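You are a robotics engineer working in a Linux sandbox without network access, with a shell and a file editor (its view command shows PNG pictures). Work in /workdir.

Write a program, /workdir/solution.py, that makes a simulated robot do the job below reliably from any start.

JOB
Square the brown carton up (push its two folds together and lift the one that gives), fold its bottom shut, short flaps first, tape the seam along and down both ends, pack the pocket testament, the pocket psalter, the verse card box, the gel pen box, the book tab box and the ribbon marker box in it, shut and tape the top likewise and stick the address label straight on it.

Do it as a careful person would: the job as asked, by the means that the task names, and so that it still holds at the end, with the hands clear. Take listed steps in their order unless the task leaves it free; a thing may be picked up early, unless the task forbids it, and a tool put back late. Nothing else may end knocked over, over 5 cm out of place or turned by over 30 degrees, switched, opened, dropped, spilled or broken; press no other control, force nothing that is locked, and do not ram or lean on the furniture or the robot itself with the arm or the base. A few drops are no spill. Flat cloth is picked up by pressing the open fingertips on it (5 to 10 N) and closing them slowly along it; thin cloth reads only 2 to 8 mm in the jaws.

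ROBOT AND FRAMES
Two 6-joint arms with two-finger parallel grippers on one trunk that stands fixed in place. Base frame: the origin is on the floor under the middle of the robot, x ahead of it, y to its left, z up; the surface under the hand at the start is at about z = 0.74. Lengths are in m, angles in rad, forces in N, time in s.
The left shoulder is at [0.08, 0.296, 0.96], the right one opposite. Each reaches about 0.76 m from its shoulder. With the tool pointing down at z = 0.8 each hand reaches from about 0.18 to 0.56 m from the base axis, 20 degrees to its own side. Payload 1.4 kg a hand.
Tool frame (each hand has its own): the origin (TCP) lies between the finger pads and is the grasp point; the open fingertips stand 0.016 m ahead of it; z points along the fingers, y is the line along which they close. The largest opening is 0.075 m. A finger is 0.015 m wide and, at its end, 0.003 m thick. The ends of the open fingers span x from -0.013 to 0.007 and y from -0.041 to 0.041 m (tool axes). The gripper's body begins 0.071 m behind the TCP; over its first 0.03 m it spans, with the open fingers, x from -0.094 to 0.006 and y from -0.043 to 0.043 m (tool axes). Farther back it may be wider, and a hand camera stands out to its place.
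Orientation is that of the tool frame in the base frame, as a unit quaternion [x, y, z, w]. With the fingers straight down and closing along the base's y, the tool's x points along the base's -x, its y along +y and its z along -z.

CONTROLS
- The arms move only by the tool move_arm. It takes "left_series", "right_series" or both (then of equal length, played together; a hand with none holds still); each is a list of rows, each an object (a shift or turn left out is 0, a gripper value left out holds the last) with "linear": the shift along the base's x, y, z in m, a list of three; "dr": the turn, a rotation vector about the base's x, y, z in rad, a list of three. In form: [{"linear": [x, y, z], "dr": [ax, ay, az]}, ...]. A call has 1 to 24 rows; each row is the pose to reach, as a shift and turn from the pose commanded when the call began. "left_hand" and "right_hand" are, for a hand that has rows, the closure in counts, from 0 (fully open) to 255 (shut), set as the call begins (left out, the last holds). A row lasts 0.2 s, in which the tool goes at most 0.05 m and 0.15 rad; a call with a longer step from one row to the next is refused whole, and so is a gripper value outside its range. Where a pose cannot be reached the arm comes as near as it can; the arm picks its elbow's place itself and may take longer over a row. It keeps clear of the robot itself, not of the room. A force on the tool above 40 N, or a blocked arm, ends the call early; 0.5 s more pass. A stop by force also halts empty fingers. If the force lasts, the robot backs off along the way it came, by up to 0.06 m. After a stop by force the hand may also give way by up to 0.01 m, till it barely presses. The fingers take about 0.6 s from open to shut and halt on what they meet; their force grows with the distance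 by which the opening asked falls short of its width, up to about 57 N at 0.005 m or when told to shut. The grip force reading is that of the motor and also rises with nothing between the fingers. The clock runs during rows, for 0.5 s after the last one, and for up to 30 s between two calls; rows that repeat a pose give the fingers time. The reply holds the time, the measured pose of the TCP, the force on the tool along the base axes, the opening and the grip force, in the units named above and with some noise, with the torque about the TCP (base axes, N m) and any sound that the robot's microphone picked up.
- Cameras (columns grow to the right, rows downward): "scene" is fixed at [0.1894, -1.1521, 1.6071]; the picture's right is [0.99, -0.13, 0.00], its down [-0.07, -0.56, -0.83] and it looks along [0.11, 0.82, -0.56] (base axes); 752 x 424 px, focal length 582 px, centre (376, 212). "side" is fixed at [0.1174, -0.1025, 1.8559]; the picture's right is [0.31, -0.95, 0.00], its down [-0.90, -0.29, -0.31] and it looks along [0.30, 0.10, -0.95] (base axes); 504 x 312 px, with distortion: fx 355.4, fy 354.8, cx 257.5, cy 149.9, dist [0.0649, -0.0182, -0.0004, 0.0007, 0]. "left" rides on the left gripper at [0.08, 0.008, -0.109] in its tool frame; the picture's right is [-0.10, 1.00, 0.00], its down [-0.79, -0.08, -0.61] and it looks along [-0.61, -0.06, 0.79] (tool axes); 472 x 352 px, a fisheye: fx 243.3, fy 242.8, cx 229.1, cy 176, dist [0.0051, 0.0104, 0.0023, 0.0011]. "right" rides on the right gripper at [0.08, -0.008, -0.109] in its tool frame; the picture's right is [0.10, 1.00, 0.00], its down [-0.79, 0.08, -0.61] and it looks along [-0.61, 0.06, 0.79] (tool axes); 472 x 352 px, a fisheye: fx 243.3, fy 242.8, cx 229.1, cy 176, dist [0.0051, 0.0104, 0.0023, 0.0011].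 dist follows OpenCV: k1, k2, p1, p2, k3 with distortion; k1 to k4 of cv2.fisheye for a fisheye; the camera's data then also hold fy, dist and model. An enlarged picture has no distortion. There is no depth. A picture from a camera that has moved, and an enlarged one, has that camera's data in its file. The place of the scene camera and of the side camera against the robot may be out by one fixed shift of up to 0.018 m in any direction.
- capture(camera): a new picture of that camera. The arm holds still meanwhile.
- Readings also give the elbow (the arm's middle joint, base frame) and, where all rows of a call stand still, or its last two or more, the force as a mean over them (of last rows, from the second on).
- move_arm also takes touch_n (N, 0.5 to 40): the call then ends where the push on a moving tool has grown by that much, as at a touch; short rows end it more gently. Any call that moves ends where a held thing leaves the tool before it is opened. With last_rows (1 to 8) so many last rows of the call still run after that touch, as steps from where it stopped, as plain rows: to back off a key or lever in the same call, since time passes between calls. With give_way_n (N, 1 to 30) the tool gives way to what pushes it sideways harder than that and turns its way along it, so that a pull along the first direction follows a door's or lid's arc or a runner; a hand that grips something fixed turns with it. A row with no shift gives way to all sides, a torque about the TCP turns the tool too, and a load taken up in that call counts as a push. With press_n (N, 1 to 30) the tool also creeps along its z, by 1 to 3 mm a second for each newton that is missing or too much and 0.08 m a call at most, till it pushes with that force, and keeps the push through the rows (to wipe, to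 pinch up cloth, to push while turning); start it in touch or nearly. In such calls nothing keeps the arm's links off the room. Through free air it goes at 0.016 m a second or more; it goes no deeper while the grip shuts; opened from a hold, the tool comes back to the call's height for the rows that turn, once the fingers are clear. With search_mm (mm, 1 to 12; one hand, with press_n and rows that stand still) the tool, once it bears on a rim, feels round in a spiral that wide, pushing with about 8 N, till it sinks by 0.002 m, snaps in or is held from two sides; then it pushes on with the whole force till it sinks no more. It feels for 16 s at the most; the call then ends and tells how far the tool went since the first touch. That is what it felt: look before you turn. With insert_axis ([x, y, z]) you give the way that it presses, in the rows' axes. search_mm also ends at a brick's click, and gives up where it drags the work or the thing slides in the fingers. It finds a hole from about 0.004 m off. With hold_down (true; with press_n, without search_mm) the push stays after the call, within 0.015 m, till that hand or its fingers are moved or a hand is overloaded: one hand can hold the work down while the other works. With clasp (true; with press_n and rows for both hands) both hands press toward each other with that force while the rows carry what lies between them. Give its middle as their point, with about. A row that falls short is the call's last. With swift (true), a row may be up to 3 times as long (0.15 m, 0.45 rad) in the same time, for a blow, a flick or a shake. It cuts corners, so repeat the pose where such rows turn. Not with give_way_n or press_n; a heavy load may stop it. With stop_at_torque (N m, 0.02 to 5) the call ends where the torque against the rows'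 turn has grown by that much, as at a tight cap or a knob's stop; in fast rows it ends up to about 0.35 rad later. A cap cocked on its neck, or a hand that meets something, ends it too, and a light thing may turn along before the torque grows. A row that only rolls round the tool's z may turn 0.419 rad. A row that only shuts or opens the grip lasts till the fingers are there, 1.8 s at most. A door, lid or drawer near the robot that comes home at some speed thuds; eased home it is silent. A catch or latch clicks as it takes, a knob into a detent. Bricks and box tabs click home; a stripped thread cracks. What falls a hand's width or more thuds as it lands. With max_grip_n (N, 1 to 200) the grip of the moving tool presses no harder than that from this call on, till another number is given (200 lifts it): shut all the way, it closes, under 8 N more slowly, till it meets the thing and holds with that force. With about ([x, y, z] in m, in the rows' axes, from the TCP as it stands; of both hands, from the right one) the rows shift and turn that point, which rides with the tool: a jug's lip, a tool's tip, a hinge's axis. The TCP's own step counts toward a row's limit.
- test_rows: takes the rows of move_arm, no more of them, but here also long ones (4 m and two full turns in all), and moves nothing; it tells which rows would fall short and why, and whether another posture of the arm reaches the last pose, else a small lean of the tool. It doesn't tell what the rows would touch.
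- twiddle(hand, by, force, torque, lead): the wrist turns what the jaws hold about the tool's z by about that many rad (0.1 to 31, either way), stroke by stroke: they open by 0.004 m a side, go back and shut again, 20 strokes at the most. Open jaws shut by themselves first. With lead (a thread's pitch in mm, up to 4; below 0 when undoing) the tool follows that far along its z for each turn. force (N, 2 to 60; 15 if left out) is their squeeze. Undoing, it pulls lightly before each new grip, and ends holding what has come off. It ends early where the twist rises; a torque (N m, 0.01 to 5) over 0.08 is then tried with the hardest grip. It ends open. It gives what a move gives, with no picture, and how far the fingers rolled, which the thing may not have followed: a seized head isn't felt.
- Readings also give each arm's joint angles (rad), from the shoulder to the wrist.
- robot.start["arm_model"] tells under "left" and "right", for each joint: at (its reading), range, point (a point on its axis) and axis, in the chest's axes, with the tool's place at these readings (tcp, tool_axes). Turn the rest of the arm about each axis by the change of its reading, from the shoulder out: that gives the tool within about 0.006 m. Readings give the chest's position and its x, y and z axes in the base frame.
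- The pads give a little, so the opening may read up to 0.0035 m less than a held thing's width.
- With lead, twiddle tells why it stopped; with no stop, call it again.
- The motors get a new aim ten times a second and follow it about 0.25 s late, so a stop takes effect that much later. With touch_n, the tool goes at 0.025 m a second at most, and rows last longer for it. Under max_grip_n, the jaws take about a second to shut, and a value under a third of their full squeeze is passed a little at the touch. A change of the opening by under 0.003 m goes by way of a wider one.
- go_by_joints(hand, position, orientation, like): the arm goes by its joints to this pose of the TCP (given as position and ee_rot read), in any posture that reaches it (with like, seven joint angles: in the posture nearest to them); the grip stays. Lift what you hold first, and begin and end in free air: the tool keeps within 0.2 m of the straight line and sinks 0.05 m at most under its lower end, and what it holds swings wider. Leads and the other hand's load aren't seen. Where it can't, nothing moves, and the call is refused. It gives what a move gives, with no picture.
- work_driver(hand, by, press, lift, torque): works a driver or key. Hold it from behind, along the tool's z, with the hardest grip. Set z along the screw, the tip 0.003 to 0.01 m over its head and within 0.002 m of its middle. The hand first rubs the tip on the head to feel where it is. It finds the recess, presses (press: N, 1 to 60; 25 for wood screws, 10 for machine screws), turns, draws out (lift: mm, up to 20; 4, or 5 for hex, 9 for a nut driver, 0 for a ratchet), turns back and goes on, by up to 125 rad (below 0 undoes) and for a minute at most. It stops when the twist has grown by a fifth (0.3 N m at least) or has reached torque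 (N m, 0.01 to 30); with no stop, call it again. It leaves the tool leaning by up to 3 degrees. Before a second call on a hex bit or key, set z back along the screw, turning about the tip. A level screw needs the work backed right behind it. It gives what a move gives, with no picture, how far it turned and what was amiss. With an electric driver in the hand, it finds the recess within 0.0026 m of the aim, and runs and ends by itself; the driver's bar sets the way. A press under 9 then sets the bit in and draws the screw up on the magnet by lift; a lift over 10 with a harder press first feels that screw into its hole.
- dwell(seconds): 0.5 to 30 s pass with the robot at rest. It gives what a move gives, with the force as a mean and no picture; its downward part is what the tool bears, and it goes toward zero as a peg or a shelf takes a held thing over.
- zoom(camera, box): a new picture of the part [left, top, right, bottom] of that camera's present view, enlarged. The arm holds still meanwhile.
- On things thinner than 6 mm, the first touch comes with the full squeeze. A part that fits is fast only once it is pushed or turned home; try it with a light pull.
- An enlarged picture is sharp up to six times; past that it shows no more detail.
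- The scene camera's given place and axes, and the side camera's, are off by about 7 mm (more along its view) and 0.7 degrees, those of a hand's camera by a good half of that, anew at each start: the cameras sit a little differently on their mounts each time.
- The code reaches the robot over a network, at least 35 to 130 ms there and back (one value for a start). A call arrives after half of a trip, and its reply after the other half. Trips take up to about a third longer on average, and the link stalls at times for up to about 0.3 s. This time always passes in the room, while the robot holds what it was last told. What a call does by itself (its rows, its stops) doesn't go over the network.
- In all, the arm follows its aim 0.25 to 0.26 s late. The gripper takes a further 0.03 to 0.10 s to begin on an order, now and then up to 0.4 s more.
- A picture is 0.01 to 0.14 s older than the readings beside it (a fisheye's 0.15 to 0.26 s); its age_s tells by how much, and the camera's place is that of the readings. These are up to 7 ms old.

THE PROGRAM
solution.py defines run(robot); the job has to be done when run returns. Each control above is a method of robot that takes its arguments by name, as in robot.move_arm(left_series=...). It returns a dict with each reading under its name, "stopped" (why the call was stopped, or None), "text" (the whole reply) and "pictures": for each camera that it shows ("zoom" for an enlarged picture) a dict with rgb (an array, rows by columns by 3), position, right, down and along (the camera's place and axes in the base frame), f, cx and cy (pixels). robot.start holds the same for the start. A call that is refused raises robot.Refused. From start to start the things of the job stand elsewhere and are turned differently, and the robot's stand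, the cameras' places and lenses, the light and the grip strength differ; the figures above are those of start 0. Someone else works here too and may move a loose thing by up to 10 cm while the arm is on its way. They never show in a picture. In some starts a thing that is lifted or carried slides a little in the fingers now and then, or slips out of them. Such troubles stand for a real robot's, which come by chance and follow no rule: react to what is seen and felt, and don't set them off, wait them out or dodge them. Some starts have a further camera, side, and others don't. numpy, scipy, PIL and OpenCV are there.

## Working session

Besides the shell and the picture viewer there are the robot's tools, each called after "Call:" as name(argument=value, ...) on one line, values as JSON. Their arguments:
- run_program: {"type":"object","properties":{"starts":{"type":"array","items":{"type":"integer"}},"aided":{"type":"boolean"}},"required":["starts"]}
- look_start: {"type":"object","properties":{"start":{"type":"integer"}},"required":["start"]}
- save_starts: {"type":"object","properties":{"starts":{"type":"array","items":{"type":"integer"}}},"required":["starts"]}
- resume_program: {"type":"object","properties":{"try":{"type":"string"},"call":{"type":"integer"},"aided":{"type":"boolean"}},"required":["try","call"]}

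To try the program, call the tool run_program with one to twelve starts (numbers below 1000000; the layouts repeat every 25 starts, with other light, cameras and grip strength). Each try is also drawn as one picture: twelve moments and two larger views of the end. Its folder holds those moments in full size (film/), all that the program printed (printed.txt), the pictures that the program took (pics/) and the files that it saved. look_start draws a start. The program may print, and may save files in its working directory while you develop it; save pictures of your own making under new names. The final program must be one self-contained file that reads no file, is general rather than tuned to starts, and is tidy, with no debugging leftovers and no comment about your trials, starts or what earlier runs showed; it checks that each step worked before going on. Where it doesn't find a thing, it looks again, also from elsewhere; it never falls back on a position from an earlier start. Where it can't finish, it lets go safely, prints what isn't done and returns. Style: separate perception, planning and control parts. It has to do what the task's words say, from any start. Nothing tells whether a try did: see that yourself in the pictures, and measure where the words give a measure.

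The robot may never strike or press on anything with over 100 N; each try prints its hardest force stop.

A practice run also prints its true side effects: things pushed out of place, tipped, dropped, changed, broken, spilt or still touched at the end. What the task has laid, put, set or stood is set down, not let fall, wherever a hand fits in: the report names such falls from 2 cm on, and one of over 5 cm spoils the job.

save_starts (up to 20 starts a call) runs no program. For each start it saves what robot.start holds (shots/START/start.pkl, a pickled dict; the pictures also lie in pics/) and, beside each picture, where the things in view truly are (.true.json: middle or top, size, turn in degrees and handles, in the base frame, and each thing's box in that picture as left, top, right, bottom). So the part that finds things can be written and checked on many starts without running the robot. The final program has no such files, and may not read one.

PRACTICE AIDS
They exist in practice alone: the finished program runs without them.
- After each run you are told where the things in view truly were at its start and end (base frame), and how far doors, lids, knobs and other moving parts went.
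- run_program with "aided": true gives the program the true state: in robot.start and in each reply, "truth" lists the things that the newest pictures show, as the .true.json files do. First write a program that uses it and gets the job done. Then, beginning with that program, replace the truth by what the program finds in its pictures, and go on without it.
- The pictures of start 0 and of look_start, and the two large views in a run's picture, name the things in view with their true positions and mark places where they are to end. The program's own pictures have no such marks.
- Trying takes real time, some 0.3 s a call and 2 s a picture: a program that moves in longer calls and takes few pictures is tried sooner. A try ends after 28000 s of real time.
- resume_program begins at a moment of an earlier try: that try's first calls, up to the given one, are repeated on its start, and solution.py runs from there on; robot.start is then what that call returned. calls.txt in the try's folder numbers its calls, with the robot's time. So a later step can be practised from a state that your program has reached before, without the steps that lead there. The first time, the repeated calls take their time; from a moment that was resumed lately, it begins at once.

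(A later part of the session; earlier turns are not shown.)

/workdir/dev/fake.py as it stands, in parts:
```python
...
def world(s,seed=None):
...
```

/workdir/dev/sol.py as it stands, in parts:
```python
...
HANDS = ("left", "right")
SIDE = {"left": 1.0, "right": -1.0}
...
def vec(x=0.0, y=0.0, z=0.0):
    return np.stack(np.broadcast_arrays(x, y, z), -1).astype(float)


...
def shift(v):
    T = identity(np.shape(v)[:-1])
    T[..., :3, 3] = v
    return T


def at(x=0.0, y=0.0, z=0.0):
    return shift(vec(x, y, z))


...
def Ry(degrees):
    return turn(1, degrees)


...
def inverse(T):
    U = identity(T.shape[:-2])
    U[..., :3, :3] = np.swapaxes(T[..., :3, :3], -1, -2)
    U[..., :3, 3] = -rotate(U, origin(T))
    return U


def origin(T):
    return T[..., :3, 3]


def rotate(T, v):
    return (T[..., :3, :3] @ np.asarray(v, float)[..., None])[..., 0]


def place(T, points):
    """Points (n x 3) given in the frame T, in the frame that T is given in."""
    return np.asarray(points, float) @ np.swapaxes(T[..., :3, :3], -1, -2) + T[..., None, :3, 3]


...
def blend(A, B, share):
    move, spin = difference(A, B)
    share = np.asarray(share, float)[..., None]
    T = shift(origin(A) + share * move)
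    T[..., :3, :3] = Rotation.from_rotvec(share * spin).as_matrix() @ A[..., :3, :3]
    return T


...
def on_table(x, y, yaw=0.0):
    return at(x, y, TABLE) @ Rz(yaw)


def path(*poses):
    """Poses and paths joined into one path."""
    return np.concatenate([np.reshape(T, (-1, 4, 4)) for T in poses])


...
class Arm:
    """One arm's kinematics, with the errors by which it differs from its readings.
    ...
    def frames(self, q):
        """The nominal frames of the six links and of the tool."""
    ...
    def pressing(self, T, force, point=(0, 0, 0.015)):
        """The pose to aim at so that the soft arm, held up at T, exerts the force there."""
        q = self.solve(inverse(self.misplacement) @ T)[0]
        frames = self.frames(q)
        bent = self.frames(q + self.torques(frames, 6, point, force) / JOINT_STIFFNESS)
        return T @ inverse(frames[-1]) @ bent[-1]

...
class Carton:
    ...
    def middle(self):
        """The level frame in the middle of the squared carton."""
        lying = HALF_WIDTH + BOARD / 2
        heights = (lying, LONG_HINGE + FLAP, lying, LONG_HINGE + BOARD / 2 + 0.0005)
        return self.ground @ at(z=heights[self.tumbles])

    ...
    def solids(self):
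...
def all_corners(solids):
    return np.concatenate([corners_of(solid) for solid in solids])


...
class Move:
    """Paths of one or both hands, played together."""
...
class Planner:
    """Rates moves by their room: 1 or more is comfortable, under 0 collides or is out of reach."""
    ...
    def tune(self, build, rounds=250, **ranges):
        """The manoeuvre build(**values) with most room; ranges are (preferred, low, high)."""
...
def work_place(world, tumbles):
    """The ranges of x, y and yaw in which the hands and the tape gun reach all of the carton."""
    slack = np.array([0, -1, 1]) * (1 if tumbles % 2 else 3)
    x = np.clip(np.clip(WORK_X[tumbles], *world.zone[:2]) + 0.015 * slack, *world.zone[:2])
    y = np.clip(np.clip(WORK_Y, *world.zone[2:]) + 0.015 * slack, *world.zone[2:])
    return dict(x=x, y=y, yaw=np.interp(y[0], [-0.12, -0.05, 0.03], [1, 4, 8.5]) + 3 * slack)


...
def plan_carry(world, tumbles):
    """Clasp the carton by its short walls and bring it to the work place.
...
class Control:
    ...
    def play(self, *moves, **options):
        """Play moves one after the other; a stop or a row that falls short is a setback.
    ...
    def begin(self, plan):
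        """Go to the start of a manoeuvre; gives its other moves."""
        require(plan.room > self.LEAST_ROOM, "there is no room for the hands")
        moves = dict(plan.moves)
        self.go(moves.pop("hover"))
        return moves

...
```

View /workdir/view/a.png

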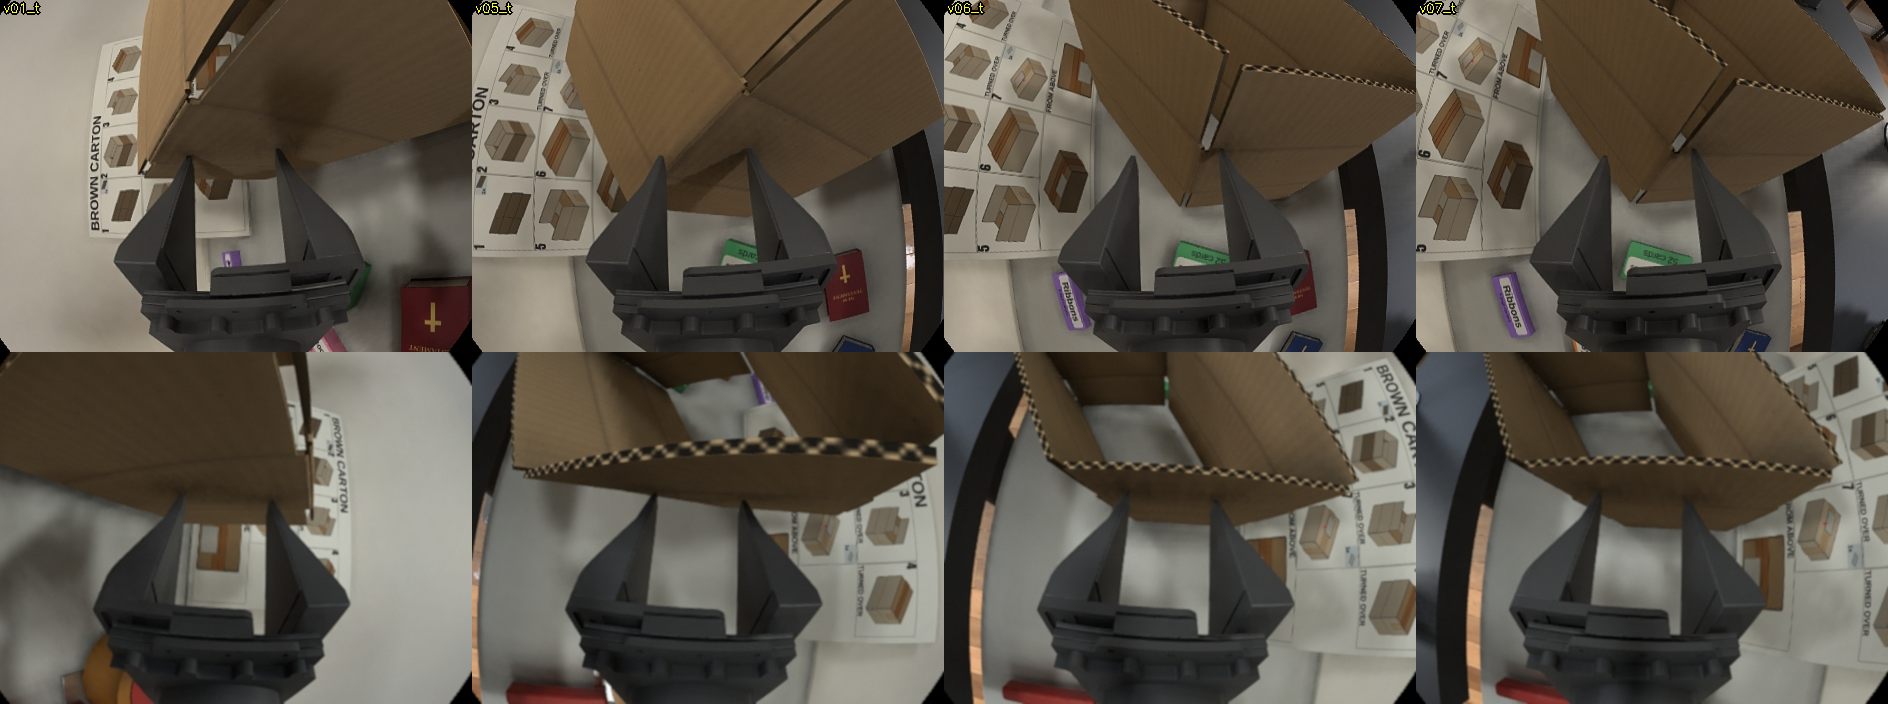

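```bash
cd /workdir && grep -n "raise\.\|find_carton" runs/066_start203/log.txt | head -12 | cut -c1-170; cat > /tmp/c.py <<'E'
import sys;sys.path.insert(0,'/workdir/dev')
from sol import *
np.set_printoptions(precision=1,suppress=True)
for h,q,e in [('left',[-29,22,71,-67,20,-107],[10,11,-15]),('right',[-21,15,73,-45,-67,66],[14,-9,-8]),('left',[-26,10,65,-39,24,-110],[9,13,-21]),('right',[-19,4,66,-16,-62,66],[11,-9,-8]),('left',[-24,5,56,-15,31,-111],[-3,10,-21]),('right',[-16,1,55,6,-59,67],[10,-7,-4]),('left',[-18,16,24,32,46,-114],[0,13,-18]),('right',[-9,15,26,51,-52,74],[5,-11,-13])]:
    a=Arm(h);T=a.frames(np.radians(q))[-1]
    C=np.array([(origin(a.pressing(T,f*.01))-origin(T))*1e5 for f in np.eye(3)]).T
    ff=-C@vec(y=-SIDE[h]*11)
    w,V=np.linalg.eigh((C+C.T)/2)
    print(h,'ff',ff,'extra',np.array(e)-ff,'eig',w,'stiff dir',V[:,0]*10,'Cz',C[:,2])
E
tools/py /tmp/c.py
```

```text
20:  *100 find_carton 329,-54,2 t0 w23 true 1,-1,-1 t0 w23 q 0.74 0.84 1s
23:  #107 228s raise.lower l:e[-1  1  1] F[0 1 3] r:e[ 0 -1  0] F[0 1 3]  | carton[0.322, -0.053, 0.742] y-87.0 t0 lw=23 gun[0.356, -0.388, 0.769] y1.0 t0
24:  #108 229s raise.brace l:e[-2  0  1] F[0 1 3]  | carton[0.322, -0.053, 0.742] y-87.0 t0 lw=23 gun[0.356, -0.388, 0.769] y1.0 t0
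25:  #110 237s raise.raise l:e[-6  8 -6] F[-1  5  3] r:e[  1 -10  -4] F[ 1 -6  3]  | carton[0.323, -0.097, 0.745] y-87.0 t1 lw=106
26:  #111 239s raise.pin r:e[7 7 8] F[ 1 -2 14]  | carton[0.323, -0.104, 0.745] y-88.0 t2 lw=112
27:  #112 241s raise.clear l:e[ 0 -1 -1] F[-3 -2 -2]  | carton[0.323, -0.104, 0.742] y-88.0 t0 lw=111
28:  #114 249s raise.over r:e[ 1 -9  9] F[ -2 -12  31]  | carton[0.323, -0.099, 0.742] y-88.0 t0
29:  #115 252s raise.back r:e[0 6 3] F[1 1 1]  | carton[0.323, -0.099, 0.742] y-88.0 t0 lw=100
30:  #116 254s raise.free r:e[ 0 -1 -1] F[-2  0 -1]  | carton[0.323, -0.099, 0.742] y-88.0 t0 gun[0.356, -0.388, 0.769] y1.0 t0
31:  *122 find_carton 329,-95,1 t0 w88 true -1,3,-1 t0 w90 q 0.63 0.40 0.61 1s
40:  *144 find_carton 406,-18,5 t0 w84 true 2,-31,-1 t0 w59 q 0.27 0.37 0.27 0.47 2s
44:  *162 find_carton 389,20,1 t0 w86 true 1,-30,0 t0 w55 q 0.46 1s
left ff [  9.2  11.7 -12.4] extra [ 0.8 -0.7 -2.6] eig [0.2 2.9 4.8] stiff dir [-4.2  8.3  3.6] Cz [ 1.1 -1.1  4.1]
right ff [11.1 -8.7 -5.1] extra [ 2.9 -0.3 -2.9] eig [0.1 1.4 2.7] stiff dir [-5.  -8.5  1.3] Cz [-0.3  0.4  1.7]
left ff [  7.3  12.6 -14.5] extra [ 1.7  0.4 -6.5] eig [0.1 2.9 4.7] stiff dir [-3.8  8.1  4.4] Cz [ 1.2 -1.3  3.6]
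right ff [10.2 -9.2 -6.3] extra [ 0.8  0.2 -1.7] eig [0.1 1.8 2.6] stiff dir [ 5.   8.4 -2.2] Cz [-0.1  0.5  2.1]
left ff [  4.7  11.7 -14.9] extra [-7.7 -1.7 -6.1] eig [0.2 2.8 4.3] stiff dir [-2.8  8.4  4.7] Cz [ 1.  -1.3  3.1]
right ff [ 8.9 -9.1 -7.3] extra [1.1 2.1 3.3] eig [0.2 2.  2.6] stiff dir [-4.6 -8.5  2.7] Cz [0.  0.6 2.3]
left ff [  1.3  10.4 -12.5] extra [-1.3  2.6 -5.5] eig [0.4 2.6 3.3] stiff dir [-0.9  8.9  4.4] Cz [ 0.2 -1.1  2.7]
right ff [ 3.5 -8.6 -9.7] extra [ 1.5 -2.4 -3.3] eig [0.3 2.1 2.8] stiff dir [ 2.3  8.9 -3.9] Cz [0.2 0.8 2.4]
```

```bash
cd /workdir && cat > solution.py <<'E'
import sys; sys.path.insert(0,'/workdir/dev')
import rig,sol
from sol import *
def run(robot):
    job=rig.run(robot,src='066_start203',step=2,upto=1)
    w,c=job.world,job.control
    p=plan_carry(w,1);m=c.begin(p);c.play(m['near'],m['clasp'])
    base={h:m['clasp'].paths[h][0] for h in HANDS}
    def go(f,z,rest=1):
        mv=Move({h:w.arms[h].pressing(at(z=z)@base[h],rotate(w.carton.middle,vec(y=-SIDE[h]*f))) for h in HANDS},.01,rest);mv.label=f'F{f}';c.play(mv)
    go(11,.05)
    for i in range(4):go(11,.05,15)
    for z in(.09,.05,.09,.03):go(11,z)
    for f in(10,9,8,7,6,5,4,3):go(f,.03,6)
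E
```

```text
(no output)
```

Call:
resume_program(try="066_start203", call=122, aided=true)

```text
start 203: the program ran to its end; ended at 332 s after 23 calls; force stops 0; side effects: kit carton right is still touched; kit carton left is still touched; picture: runs/074_start203/film.png
truly, at the start (base frame, m): brown carton middle [0.32, -0.058, 0.742], turned -87.0 degrees; pocket testament middle [0.248, 0.171, 0.752], turned 7.0 degrees; brown carton inside top [0.276, -0.06, 0.818], turned -87.0 degrees; pocket psalter middle [0.243, 0.303, 0.749], turned -29.0 degrees; verse card box middle [0.373, 0.131, 0.752], turned -111.0 degrees; gel pen box middle [0.478, 0.249, 0.751], turned -177.0 degrees; book tab box middle [0.366, 0.241, 0.75], turned 45.0 degrees; ribbon marker box middle [0.595, 0.188, 0.75], turned 12.0 degrees; address label middle [0.255, -0.53, 0.815], turned -88.0 degrees; brown carton left wall middle [0.318, -0.023, 0.748], turned to 2.0 degrees (shut 90.0, open 0.0); brown carton back wall middle [0.329, -0.207, 0.751], turned to 178.0 degrees (shut 90.0, open 0.0); brown carton front bottom flap middle [0.232, -0.063, 0.742], turned to 0.0 degrees (shut 90.0, open 0.0); brown carton left bottom flap middle [0.233, -0.028, 0.748], turned to 0.0 degrees (shut 90.0, open 0.0); brown carton front top flap middle [0.409, -0.052, 0.742], turned to 0.0 degrees (shut 90.0, open 0.0); brown carton left top flap middle [0.403, -0.018, 0.748], turned to 0.0 degrees (shut 90.0, open 0.0); brown carton back bottom flap middle [0.24, -0.212, 0.751], turned to 0.0 degrees (shut 90.0, open 0.0)
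truly, at the end (base frame, m): brown carton middle [0.324, -0.092, 0.766], turned -88.0 degrees; pocket testament middle [0.248, 0.171, 0.752], turned 7.0 degrees; pocket psalter middle [0.243, 0.303, 0.749], turned -29.0 degrees; verse card box middle [0.373, 0.131, 0.752], turned -111.0 degrees; gel pen box middle [0.478, 0.249, 0.751], turned -177.0 degrees; book tab box middle [0.366, 0.241, 0.75], turned 45.0 degrees; ribbon marker box middle [0.595, 0.188, 0.75], turned 12.0 degrees; address label middle [0.255, -0.53, 0.815], turned -88.0 degrees; brown carton right wall middle [0.33, -0.205, 0.845], turned to 87.9 degrees (shut 90.0, open 0.0); brown carton left wall middle [0.322, 0.019, 0.841], turned to 87.9 degrees (shut 90.0, open 0.0); brown carton right bottom flap middle [0.245, -0.208, 0.847], turned to -0.0 degrees (shut 90.0, open 0.0); brown carton left top flap middle [0.406, 0.021, 0.839], turned to 1.2 degrees (shut 90.0, open 0.0); brown carton left bottom flap middle [0.237, 0.016, 0.843], turned to 0.0 degrees (shut 90.0, open 0.0); brown carton right top flap middle [0.415, -0.201, 0.843], turned to -0.0 degrees (shut 90.0, open 0.0); brown carton back wall middle [0.328, -0.094, 0.92], turned to 92.1 degrees (shut 90.0, open 0.0); brown carton back bottom flap middle [0.239, -0.097, 0.922], turned to 0.0 degrees (shut 90.0, open 0.0)
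truly, parts that move: brown carton left wall turns from 90 (shut) to 0 (open) degrees: 2 at the start, 2 to 90.5 on the way, 87.9 at the end; brown carton back wall turns from 90 (shut) to 0 (open) degrees: 178 at the start, 89.5 to 178 on the way, 92.1 at the end; brown carton front bottom flap turns from 90 (shut) to 0 (open) degrees: 0 at the start, 0 to 0.1 on the way, 0.1 at the end; brown carton left bottom flap turns from 90 (shut) to 0 (open) degrees: 0 at the start, 0 to 0 on the way, 0 at the end; brown carton front top flap turns from 90 (shut) to 0 (open) degrees: 0 at the start, 0 to 0.1 on the way, 0.1 at the end; brown carton left top flap turns from 90 (shut) to 0 (open) degrees: 0 at the start, 0 to 1.2 on the way, 1.2 at the end; brown carton back bottom flap turns from 90 (shut) to 0 (open) degrees: 0 at the start, 0 to 0 on the way, 0 at the end; brown carton right bottom flap turns from 90 (shut) to 0 (open) degrees: -0 at the start, -0 to -0 on the way, -0 at the end
```

```bash
cd /workdir; sed 's/  */ /g' runs/074_start203/log.txt | cut -c1-220 | sed -n 3,30p
```

```text
 #127 carry.near l:e[-1 1 -1] F[0 2 5] r:e[0 0 1] F[-1 -2 4] | carton[0.323, -0.099, 0.742] y-88.0 t0
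 #128 carry.clasp l:e[10 10 -9] F[-3 14 -2] r:e[ 13 -10 -6] F[ 1 -9 -3] | carton[0.327, -0.093, 0.742] y-87.0 t0
 #129 F11 l:e[ 11 12 -16] F[ 1 12 -6] r:e[13 -9 -7] F[ 1 -9 -4] | carton[0.324, -0.092, 0.786] y-88.0 t2
 #130 F11 l:e[ 11 12 -16] F[ 1 11 -5] r:e[13 -9 -7] F[ 2 -9 -4] | carton[0.324, -0.092, 0.786] y-88.0 t2
 #131 F11 l:e[ 11 12 -16] F[ 0 11 -4] r:e[13 -9 -7] F[ 2 -10 -3] | carton[0.324, -0.092, 0.787] y-88.0 t2
 #132 F11 l:e[ 11 12 -15] F[-1 10 -4] r:e[13 -9 -7] F[ 2 -9 -4] | carton[0.324, -0.092, 0.787] y-88.0 t2
 #133 F11 l:e[ 11 12 -15] F[ 0 12 -4] r:e[13 -9 -7] F[ 1 -10 -2] | carton[0.324, -0.092, 0.787] y-88.0 t2
 #134 F11 l:e[ 10 11 -17] F[-1 14 -6] r:e[ 12 -10 -8] F[ 3 -9 -3] | carton[0.323, -0.092, 0.825] y-88.0 t2 lw=87
 #135 F11 l:e[ 11 12 -16] F[0 9 2] r:e[ 12 -10 -7] F[ 0 -9 2] | carton[0.323, -0.092, 0.786] y-88.0 t2 lw=87
 #136 F11 l:e[ 10 12 -16] F[-3 12 -5] r:e[ 13 -10 -8] F[ 2 -10 -3] | carton[0.323, -0.092, 0.825] y-88.0 t2 lw=87
 #137 F11 l:e[ 11 12 -17] F[-2 12 4] r:e[12 -9 -8] F[ 0 -10 3] | carton[0.322, -0.091, 0.766] y-88.0 t2 lw=87
 #138 F10 l:e[ 10 11 -15] F[-1 11 -5] r:e[11 -9 -7] F[ -1 -10 3] | carton[0.323, -0.091, 0.766] y-88.0 t2 lw=87
 #139 F9 l:e[ 9 10 -14] F[-2 12 2] r:e[11 -8 -6] F[ 2 -11 -5] | carton[0.324, -0.091, 0.767] y-88.0 t2 lw=87
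 #140 F8 l:e[ 8 9 -13] F[-2 10 -4] r:e[10 -8 -6] F[ 1 -8 2] | carton[0.324, -0.091, 0.766] y-88.0 t2 lw=87
 #141 F7 l:e[ 7 8 -13] F[-1 10 2] r:e[ 9 -7 -6] F[ 0 -6 -3] | carton[0.324, -0.092, 0.766] y-88.0 t2 lw=87
 #142 F6 l:e[ 6 7 -12] F[ 2 6 -4] r:e[ 8 -6 -5] F[ 0 -5 -2] | carton[0.324, -0.092, 0.766] y-88.0 t2 lw=87
 #143 F5 l:e[ 5 7 -10] F[-2 8 -3] r:e[ 7 -5 -5] F[-1 -6 2] | carton[0.324, -0.091, 0.766] y-88.0 t2
 #144 F4 l:e[ 5 6 -9] F[-1 7 3] r:e[ 7 -5 -4] F[ 1 -4 -4] | carton[0.324, -0.092, 0.766] y-88.0 t2
 #145 F3 l:e[ 4 5 -8] F[0 6 3] r:e[ 6 -4 -4] F[ 0 -3 0] | carton[0.324, -0.092, 0.766] y-88.0 t2
```

```bash
cd /workdir && tools/v 3 600 'v{02,03,04}*' 203 073
```

```text
(no output)
```

View /workdir/view/a.png

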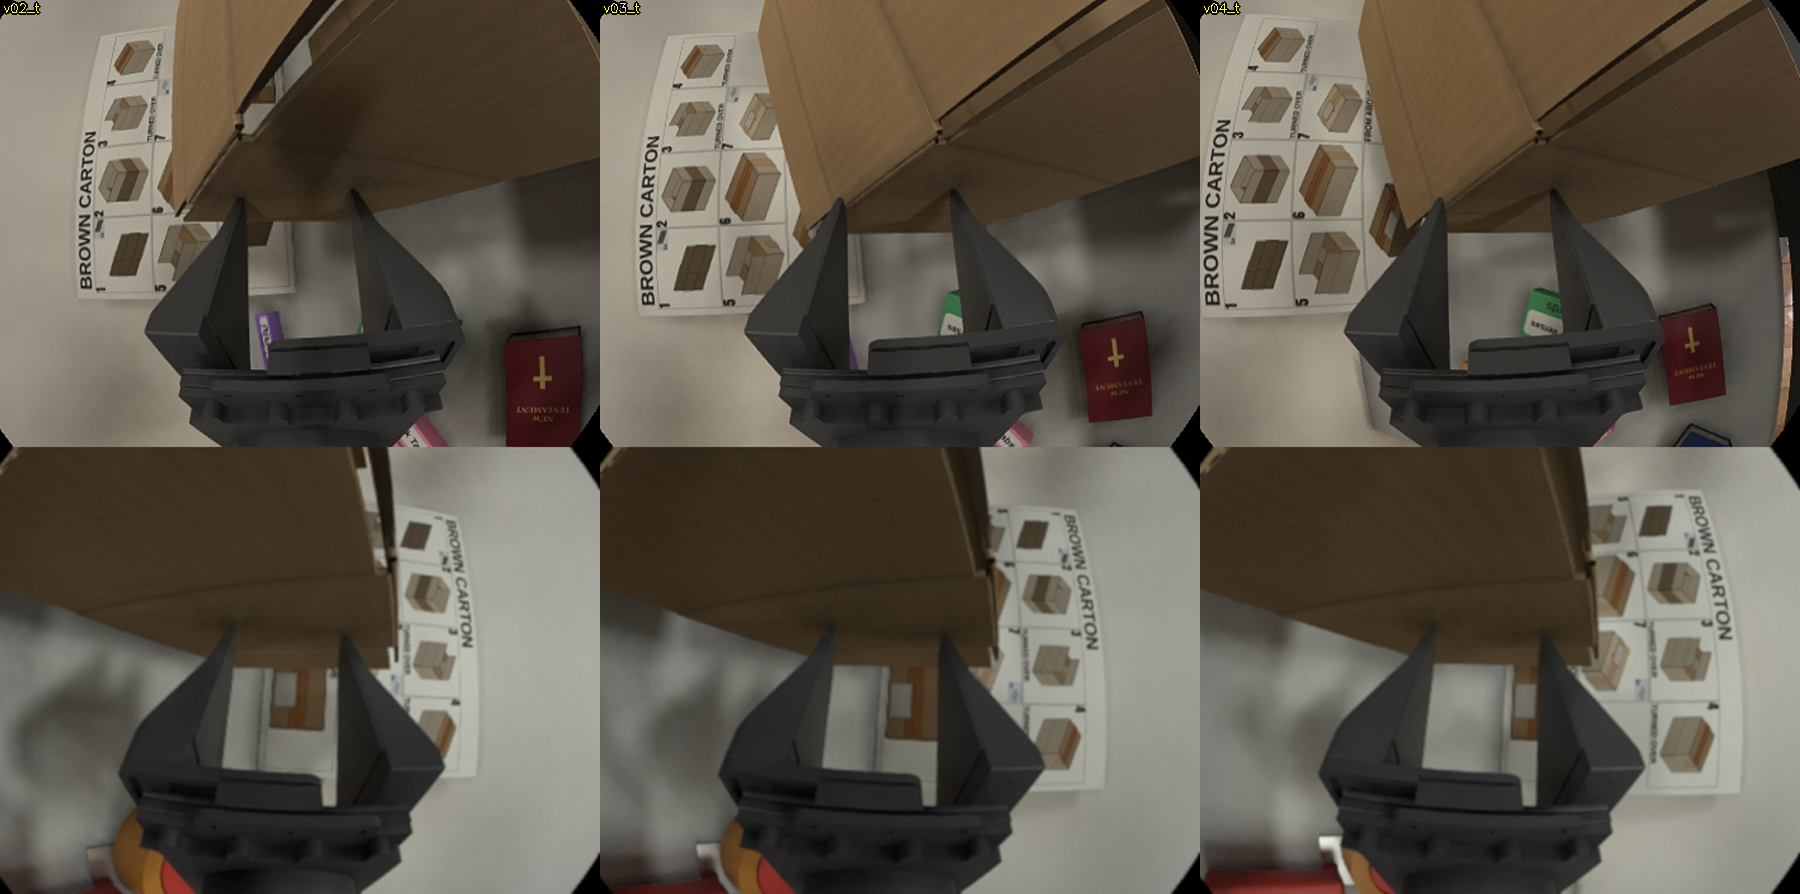

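```bash
cd /workdir && cat > solution.py <<'E'
import sys; sys.path.insert(0,'/workdir/dev')
import rig,sol
from sol import *
def run(robot):
    job=rig.run(robot,src='066_start203',step=2,upto=1)
    w,c=job.world,job.control
    p=plan_carry(w,1);m=c.begin(p);c.play(m['near'],m['clasp'])
    base={h:m['clasp'].paths[h][0] for h in HANDS};M=w.carton.middle
    def go(f,x,z,a=0,rest=0):
        mv=Move({h:w.arms[h].pressing(at(x,x/2,z)@M@Ry(a)@inverse(M)@base[h],rotate(M,vec(y=-SIDE[h]*f))) for h in HANDS},.015,rest);mv.label=f'F{f} {x} {z} {a}';c.play(mv)
    for x,z in((0,.05),(0,.1),(.02,.12),(.06,.12),(.06,.15),(.03,.12)):go(11,x,z)
    for a in(8,16,24,32,40,48,56,64,72):go(11,.03+a/3000,.12,a)
E
```

```text
(no output)
```

Call:
resume_program(try="066_start203", call=122, aided=true)

```text
start 203: the program ran to its end; ended at 309 s after 21 calls; force stops 0; side effects: kit carton right bottom is still touched; picture: runs/075_start203/film.png
truly, at the start (base frame, m): brown carton middle [0.32, -0.058, 0.742], turned -87.0 degrees; pocket testament middle [0.248, 0.171, 0.752], turned 7.0 degrees; brown carton inside top [0.276, -0.06, 0.818], turned -87.0 degrees; pocket psalter middle [0.243, 0.303, 0.749], turned -29.0 degrees; verse card box middle [0.373, 0.131, 0.752], turned -111.0 degrees; gel pen box middle [0.478, 0.249, 0.751], turned -177.0 degrees; book tab box middle [0.366, 0.241, 0.75], turned 45.0 degrees; ribbon marker box middle [0.595, 0.188, 0.75], turned 12.0 degrees; address label middle [0.255, -0.53, 0.815], turned -88.0 degrees; brown carton left wall middle [0.318, -0.023, 0.748], turned to 2.0 degrees (shut 90.0, open 0.0); brown carton back wall middle [0.329, -0.207, 0.751], turned to 178.0 degrees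 (shut 90.0, open 0.0); brown carton front bottom flap middle [0.232, -0.063, 0.742], turned to 0.0 degrees (shut 90.0, open 0.0); brown carton left bottom flap middle [0.233, -0.028, 0.748], turned to 0.0 degrees (shut 90.0, open 0.0); brown carton front top flap middle [0.409, -0.052, 0.742], turned to 0.0 degrees (shut 90.0, open 0.0); brown carton left top flap middle [0.403, -0.018, 0.748], turned to 0.0 degrees (shut 90.0, open 0.0); brown carton back bottom flap middle [0.24, -0.212, 0.751], turned to 0.0 degrees (shut 90.0, open 0.0)
truly, at the end (base frame, m): brown carton middle [0.283, -0.077, 0.866], turned -56.0 degrees; pocket testament middle [0.248, 0.171, 0.752], turned 7.0 degrees; brown carton inside top [0.346, -0.034, 0.911], turned -56.0 degrees; pocket psalter middle [0.243, 0.303, 0.749], turned -29.0 degrees; verse card box middle [0.373, 0.131, 0.752], turned -111.0 degrees; gel pen box middle [0.478, 0.249, 0.751], turned -177.0 degrees; book tab box middle [0.366, 0.241, 0.75], turned 45.0 degrees; ribbon marker box middle [0.595, 0.188, 0.75], turned 12.0 degrees; address label middle [0.255, -0.53, 0.815], turned -88.0 degrees; brown carton right bottom flap middle [0.421, -0.16, 0.951], turned to 1.1 degrees (shut 90.0, open 0.0); brown carton right wall middle [0.421, -0.161, 0.866], turned to 61.5 degrees (shut 90.0, open 0.0); brown carton left bottom flap middle [0.297, 0.023, 0.951], turned to 1.5 degrees (shut 90.0, open 0.0); brown carton back bottom flap middle [0.435, -0.06, 0.955], turned to 0.0 degrees (shut 90.0, open 0.0); brown carton left wall middle [0.296, 0.024, 0.866], turned to 61.5 degrees (shut 90.0, open 0.0); brown carton back wall middle [0.435, -0.06, 0.866], turned to 118.5 degrees (shut 90.0, open 0.0); brown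 carton front bottom flap middle [0.283, -0.077, 0.955], turned to 0.1 degrees (shut 90.0, open 0.0)
truly, parts that move: brown carton left wall turns from 90 (shut) to 0 (open) degrees: 2 at the start, 2 to 90.5 on the way, 61.5 at the end; brown carton back wall turns from 90 (shut) to 0 (open) degrees: 178 at the start, 89.5 to 178 on the way, 118.5 at the end; brown carton front bottom flap turns from 90 (shut) to 0 (open) degrees: 0 at the start, 0 to 0.1 on the way, 0.1 at the end; brown carton left bottom flap turns from 90 (shut) to 0 (open) degrees: 0 at the start, 0 to 1.6 on the way, 1.5 at the end; brown carton front top flap turns from 90 (shut) to 0 (open) degrees: 0 at the start, 0 to 0.1 on the way, 0.1 at the end; brown carton left top flap turns from 90 (shut) to 0 (open) degrees: 0 at the start, 0 to 1.2 on the way, 1.2 at the end; brown carton back bottom flap turns from 90 (shut) to 0 (open) degrees: 0 at the start, 0 to 0 on the way, 0 at the end; brown carton right bottom flap turns from 90 (shut) to 0 (open) degrees: -0 at the start, -0 to 1.1 on the way, 1.1 at the end
```

```bash
cd /workdir; sed 's/  */ /g' runs/075_start203/log.txt | cut -c1-220 | sed -n 4,30p
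```

```text
 #128 carry.clasp l:e[10 10 -8] F[-5 15 -2] r:e[ 13 -10 -6] F[ 2 -12 -3] | carton[0.327, -0.094, 0.742] y-87.0 t0
 #129 F11 0 0.05 0 l:e[ 10 11 -16] F[-1 13 -7] r:e[ 13 -10 -8] F[ 2 -9 -5] | carton[0.323, -0.092, 0.785] y-88.0 t2
 #130 F11 0 0.1 0 l:e[ 11 12 -16] F[-1 13 -5] r:e[ 13 -10 -8] F[ 2 -10 -5] | carton[0.323, -0.092, 0.834] y-88.0 t2
 #131 F11 0.02 0.12 0 l:e[ 9 11 -20] F[ 2 7 -6] r:e[11 -7 -5] F[ 1 -10 -2] | carton[0.341, -0.081, 0.841] y-88.0 t10 lw=79
 #132 F11 0.06 0.12 0 l:e[ 6 10 -21] F[-9 10 -1] r:e[11 -7 -2] F[ -3 -10 2] | carton[0.379, -0.06, 0.841] y-87.0 t11 lw=77
 #133 F11 0.06 0.15 0 l:e[ 6 10 -21] F[-1 11 -8] r:e[11 -7 -2] F[ 0 -10 -1] | carton[0.38, -0.06, 0.871] y-87.0 t12 lw=77
 #134 F11 0.03 0.12 0 l:e[-1 2 -6] F[1 2 3] r:e[ 3 -2 -1] F[ 2 -1 1] | carton[0.336, -0.075, 0.877] y-77.0 t26 lw=63
 #135 F11 0.03266666666666666 0.12 8 l:e[ 0 1 -2] F[ 1 0 -2] r:e[0 0 0] F[-4 0 -1] | carton[0.26, -0.079, 0.871] y-61.0 t82 lw=62
 #136 F11 0.035333333333333335 0.12 16 l:e[ 0 1 -1] F[-7 1 0] r:e[ 1 -1 1] F[-2 -1 -3] | carton[0.259, -0.078, 0.867] y-60.0 t87 lw=61
 #137 F11 0.038 0.12 24 l:e[ 1 1 -1] F[-5 1 0] r:e[0 0 0] F[-4 2 0] | carton[0.262, -0.078, 0.868] y-59.0 t90 lw=61
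 #138 F11 0.04066666666666666 0.12 32 l:e[ 0 1 -1] F[-6 1 -1] r:e[0 0 0] F[-4 2 -1] | carton[0.266, -0.077, 0.866] y-60.0 t90 lw=61
 #139 F11 0.043333333333333335 0.12 40 l:e[ 0 1 -1] F[-6 0 0] r:e[0 0 0] F[-6 2 -1] | carton[0.27, -0.076, 0.867] y-60.0 t90 lw=61
 #140 F11 0.046 0.12 48 l:e[ 0 0 -1] F[-7 0 0] r:e[0 0 0] F[-4 0 0] | carton[0.274, -0.075, 0.868] y-59.0 t91 lw=61
 #141 F11 0.048666666666666664 0.12 56 l:e[-1 0 -1] F[-6 1 0] r:e[0 0 0] F[-6 1 0] | carton[0.277, -0.077, 0.868] y-58.0 t90 lw=61
 #142 F11 0.05133333333333333 0.12 64 l:e[-1 0 0] F[-6 0 0] r:e[-1 0 0] F[ 2 -3 0] | carton[0.279, -0.076, 0.868] y-57.0 t91 lw=61
 #143 F11 0.054 0.12 72 l:e[-1 1 -1] F[-6 -1 0] r:e[ 0 -1 0] F[-6 2 1] | carton[0.283, -0.077, 0.866] y-56.0 t90 lw=62
```

```bash
cd /workdir
tools/ed <<'E'
cut('52',"def plan_carry(","def on_short_flap",'''def plan_carry(world, tumbles):
    """Clasp the carton by its short walls and bring it to the work place, close over the table.

    tumbles: the quarter turns to give it on the way, top away from the robot: -1, 0 or 1.
    """
    carton = world.carton
    clasp = LIGHT_CLASP if min(carton.bottom) < 80 else CLASP + len(world.packed)
    top_edge = SHORT_HINGE if carton.tumbles % 2 else HALF_WIDTH
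    work = dict(ignore=("carton", "packed"))

    def build(x, y, yaw, margin, nearer, spread, left_dip, right_dip, left_cone, right_cone, cone_gain):
        goal = replace(carton, ground=on_table(x, y, yaw), tumbles=carton.tumbles + tumbles)
        grasps = {"left": (left_dip, left_cone), "right": (right_dip, right_cone)}
        spot = at(-nearer, 0, top_edge - margin - spread / 2 * max(abs(cos(left_dip)), abs(cos(right_dip))))

        def body(share):
            return blend(carton.middle, goal.middle, share) @ Ry(90 * (carton.tumbles + tumbles * share))

        def hands(share, gap=0.0, force=0.0, lift=0.0):
            share, paths = np.asarray(share, float), {}
            skew = (90 - carton.wall) * np.maximum(1 - 3 * share, 0)
            for hand, (dip, cone) in grasps.items():
                s, cone = SIDE[hand], np.minimum(cone + cone_gain * share, 48)
                wall = (at(z=lift) @ body(share) @ at(0, s * HALF_LENGTH, -HALF_WIDTH) @ Rx(skew)
                        @ at(0, s * (BOARD / 2 + np.asarray(gap)), HALF_WIDTH) @ Ry(-90 * carton.tumbles))
                tool = wall @ spot @ Ry(dip - 90) @ Rx(s * (cone - 90)) @ Rz(90 * s) @ DOWN @ at(-0.006) @ FROM_TIP
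                paths[hand] = world.arms[hand].pressing(tool, rotate(body(share), vec(y=-s * np.asarray(force))))
            return paths

        share = np.linspace(0, 1, 7)
        swept = place(body(share) @ inverse(body(0)), all_corners(carton.solids()))
        lift = TABLE + 0.012 + 0.006 * abs(tumbles) - swept[..., 2].min(1)
        walls = {hand: Contact(TIP, place(tool, [TIP])[0], rotate(carton.ground, vec(y=1)))
                 for hand, tool in hands(0).items()}
        return {"hover": Move(hands(0, 0.03, lift=0.02), opening=dict.fromkeys(HANDS, spread)),
                "near": Move(hands(0, 0.012), 0.02, **work),
                "clasp": Move(hands([0, 0], force=[0, clasp]), 0.006, 1, feel=walls, **work),
                "turn": Move(hands(share, force=clasp, lift=lift), 0.015, **work),
                "land": Move(hands(1, force=clasp, lift=-0.001), 0.004, 1, **work),
                "free": Move(hands([1, 1], [0.01, 0.018], lift=[0.003, 0.03]), 0.012, **work)}

    dips = np.array([(38, 10, 65), (28, 10, 65)]) + 90 * (tumbles < 0)
    return Planner(world).tune(
        build, 400, **work_place(world, carton.tumbles + tumbles),
        margin=(0.55 * top_edge, 0.023, 0.66 * top_edge), nearer=(0.015 * (carton.tumbles == 2), -0.012, 0.026),
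        spread=(0.052, 0.04, 0.057), left_dip=dips[0], right_dip=dips[1], left_cone=(35, 25, 46),
        right_cone=(35, 25, 46), cone_gain=(5 * tumbles, -10, 20))


''')
sub('52',"CLASP = 11.0\n","CLASP, LIGHT_CLASP = 11.0, 5.5      # the lighter one cannot buckle the carton while it is open\n")
sub('20',"FROM_TIP = at(z=-0.015)             # the TCP as seen from the fingertips\n","TIP = vec(z=0.015)                  # the fingertips in the tool frame\nFROM_TIP = shift(-TIP)\n")
sub('20',"point=(0, 0, 0.015))","point=TIP)")
E
tools/sol "src='066_start203',step=2,upto=2,tries=1,trace={'carry.turn':3}"
```

```text
(no output)
```

Call:
resume_program(try="066_start203", call=122, aided=true)

```text
start 203: the program ran to its end; ended at 336 s after 30 calls; force stops 0; side effects: none; picture: runs/076_start203/film.png
truly, at the start (base frame, m): brown carton middle [0.32, -0.058, 0.742], turned -87.0 degrees; pocket testament middle [0.248, 0.171, 0.752], turned 7.0 degrees; brown carton inside top [0.276, -0.06, 0.818], turned -87.0 degrees; pocket psalter middle [0.243, 0.303, 0.749], turned -29.0 degrees; verse card box middle [0.373, 0.131, 0.752], turned -111.0 degrees; gel pen box middle [0.478, 0.249, 0.751], turned -177.0 degrees; book tab box middle [0.366, 0.241, 0.75], turned 45.0 degrees; ribbon marker box middle [0.595, 0.188, 0.75], turned 12.0 degrees; address label middle [0.255, -0.53, 0.815], turned -88.0 degrees; brown carton left wall middle [0.318, -0.023, 0.748], turned to 2.0 degrees (shut 90.0, open 0.0); brown carton back wall middle [0.329, -0.207, 0.751], turned to 178.0 degrees (shut 90.0, open 0.0); brown carton front bottom flap middle [0.232, -0.063, 0.742], turned to 0.0 degrees (shut 90.0, open 0.0); brown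 carton left bottom flap middle [0.233, -0.028, 0.748], turned to 0.0 degrees (shut 90.0, open 0.0); brown carton front top flap middle [0.409, -0.052, 0.742], turned to 0.0 degrees (shut 90.0, open 0.0); brown carton left top flap middle [0.403, -0.018, 0.748], turned to 0.0 degrees (shut 90.0, open 0.0); brown carton back bottom flap middle [0.24, -0.212, 0.751], turned to 0.0 degrees (shut 90.0, open 0.0)
truly, at the end (base frame, m): brown carton middle [0.337, -0.067, 0.866], turned -67.0 degrees; pocket testament middle [0.248, 0.171, 0.752], turned 7.0 degrees; brown carton inside top [0.407, -0.037, 0.911], turned -67.0 degrees; pocket psalter middle [0.243, 0.303, 0.749], turned -29.0 degrees; verse card box middle [0.373, 0.131, 0.752], turned -111.0 degrees; gel pen box middle [0.478, 0.249, 0.751], turned -177.0 degrees; book tab box middle [0.366, 0.241, 0.75], turned 45.0 degrees; ribbon marker box middle [0.595, 0.188, 0.75], turned 12.0 degrees; address label middle [0.255, -0.53, 0.815], turned -88.0 degrees; brown carton left bottom flap middle [0.37, 0.037, 0.951], turned to 0.0 degrees (shut 90.0, open 0.0); brown carton front bottom flap middle [0.337, -0.067, 0.955], turned to 0.1 degrees (shut 90.0, open 0.0); brown carton right bottom flap middle [0.457, -0.169, 0.951], turned to -0.0 degrees (shut 90.0, open 0.0); brown carton left wall middle [0.37, 0.037, 0.866], turned to 67.1 degrees (shut 90.0, open 0.0); brown carton right wall middle [0.457, -0.169, 0.866], turned to 67.1 degrees (shut 90.0, open 0.0); brown carton back bottom flap middle [0.49, -0.065, 0.955], turned to 0.0 degrees (shut 90.0, open 0.0); brown carton left top flap middle [0.37, 0.036, 0.782], turned to 1.2 degrees (shut 90.0, open 0.0)
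truly, parts that move: brown carton left wall turns from 90 (shut) to 0 (open) degrees: 2 at the start, 2 to 90.5 on the way, 67.1 at the end; brown carton back wall turns from 90 (shut) to 0 (open) degrees: 178 at the start, 89.5 to 178 on the way, 112.9 at the end; brown carton front bottom flap turns from 90 (shut) to 0 (open) degrees: 0 at the start, 0 to 0.1 on the way, 0.1 at the end; brown carton left bottom flap turns from 90 (shut) to 0 (open) degrees: 0 at the start, 0 to 0 on the way, 0 at the end; brown carton front top flap turns from 90 (shut) to 0 (open) degrees: 0 at the start, 0 to 0.6 on the way, 0.6 at the end; brown carton left top flap turns from 90 (shut) to 0 (open) degrees: 0 at the start, 0 to 1.2 on the way, 1.2 at the end; brown carton back bottom flap turns from 90 (shut) to 0 (open) degrees: 0 at the start, 0 to 0 on the way, 0 at the end; brown carton right bottom flap turns from 90 (shut) to 0 (open) degrees: -0 at the start, -0 to -0 on the way, -0 at the end
```

```bash
cd /workdir; sed 's/  */ /g' runs/076_start203/log.txt | cut -c1-220 | sed -n 2,30p
```

```text
 plan carry 0.62 9.0s x=0.386 y=-0.0674 yaw=0.256 margin=0.0282 nearer=-0.00879 spread=0.0487 left_dip=27.5 right_dip=26.3 left_cone=41.4 right_cone=44.3 cone_gain=3.11 turn:l.joint[3]=0.62[ -19 13 39 8 40 -114]
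 *130 stayed True q 0.56@4 0s
 #131 carry.near l:e[-1 0 -1] F[1 2 4] r:e[0 0 1] F[-1 -2 4] | carton[0.323, -0.099, 0.742] y-88.0 t0
 #132 carry.clasp l:e[ 6 6 -3] F[ 0 10 -1] r:e[ 8 -7 -4] F[ 0 -9 2] | carton[0.327, -0.094, 0.742] y-88.0 t0
 . l:e[ 5 6 -10] F[-2 6 -7] r:e[ 6 -5 -4] F[ 1 -4 -5] carton[0.321, -0.092, 0.762] y-88.0 t4 lw=87
 . l:e[ 5 7 -11] F[ 0 4 -2] r:e[ 6 -5 -5] F[ 0 -6 -4] carton[0.314, -0.089, 0.786] y-88.0 t15 lw=87
 . l:e[ 3 7 -12] F[-1 4 -6] r:e[ 5 -6 -5] F[-3 -4 0] carton[0.306, -0.085, 0.808] y-87.0 t27 lw=87
 . l:e[ 2 7 -11] F[-7 6 0] r:e[ 4 -6 -7] F[-3 -5 0] carton[0.301, -0.081, 0.827] y-86.0 t38 lw=87
 . l:e[ 1 8 -10] F[-6 7 -2] r:e[ 3 -6 -6] F[-4 -6 -1] carton[0.298, -0.078, 0.845] y-86.0 t49 lw=87
 . l:e[-1 7 -9] F[-8 6 0] r:e[ 2 -6 -7] F[-4 -4 0] carton[0.294, -0.075, 0.86] y-86.0 t60 lw=87
 . l:e[-2 7 -8] F[-6 4 -1] r:e[ 1 -6 -6] F[-5 -2 -1] carton[0.305, -0.068, 0.867] y-81.0 t71 lw=80
 . l:e[ 0 1 -2] F[-5 0 0] r:e[ 0 -1 -1] F[-5 1 1] carton[0.33, -0.064, 0.871] y-69.0 t78 lw=67
 . l:e[-1 1 -1] F[-7 0 1] r:e[0 0 0] F[-6 1 2] carton[0.337, -0.068, 0.866] y-67.0 t90 lw=68
 #141 carry.turn l:e[-1 1 0] F[-7 0 1] r:e[0 0 0] F[-6 1 2] | carton[0.337, -0.068, 0.866] y-67.0 t90 lw=68
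 #142 carry.land l:e[0 1 2] F[-1 0 4] r:e[0 0 2] F[-1 0 2] | carton[0.337, -0.067, 0.866] y-67.0 t90 lw=67
 #143 carry.free l:e[ 0 -2 -1] F[ 2 -1 -3] r:e[ 0 1 -2] F[ 1 1 -2] | carton[0.337, -0.067, 0.866] y-67.0 t90 lw=67
 *152 find_carton 415,-36,23 t1 w86 1/8/-5/-16 true 0,0,0 t1 w67 0/0/0/-0 q 0.53 0.17 1s
== step 3 call 152 336s cpu 11 fold the bottom
```

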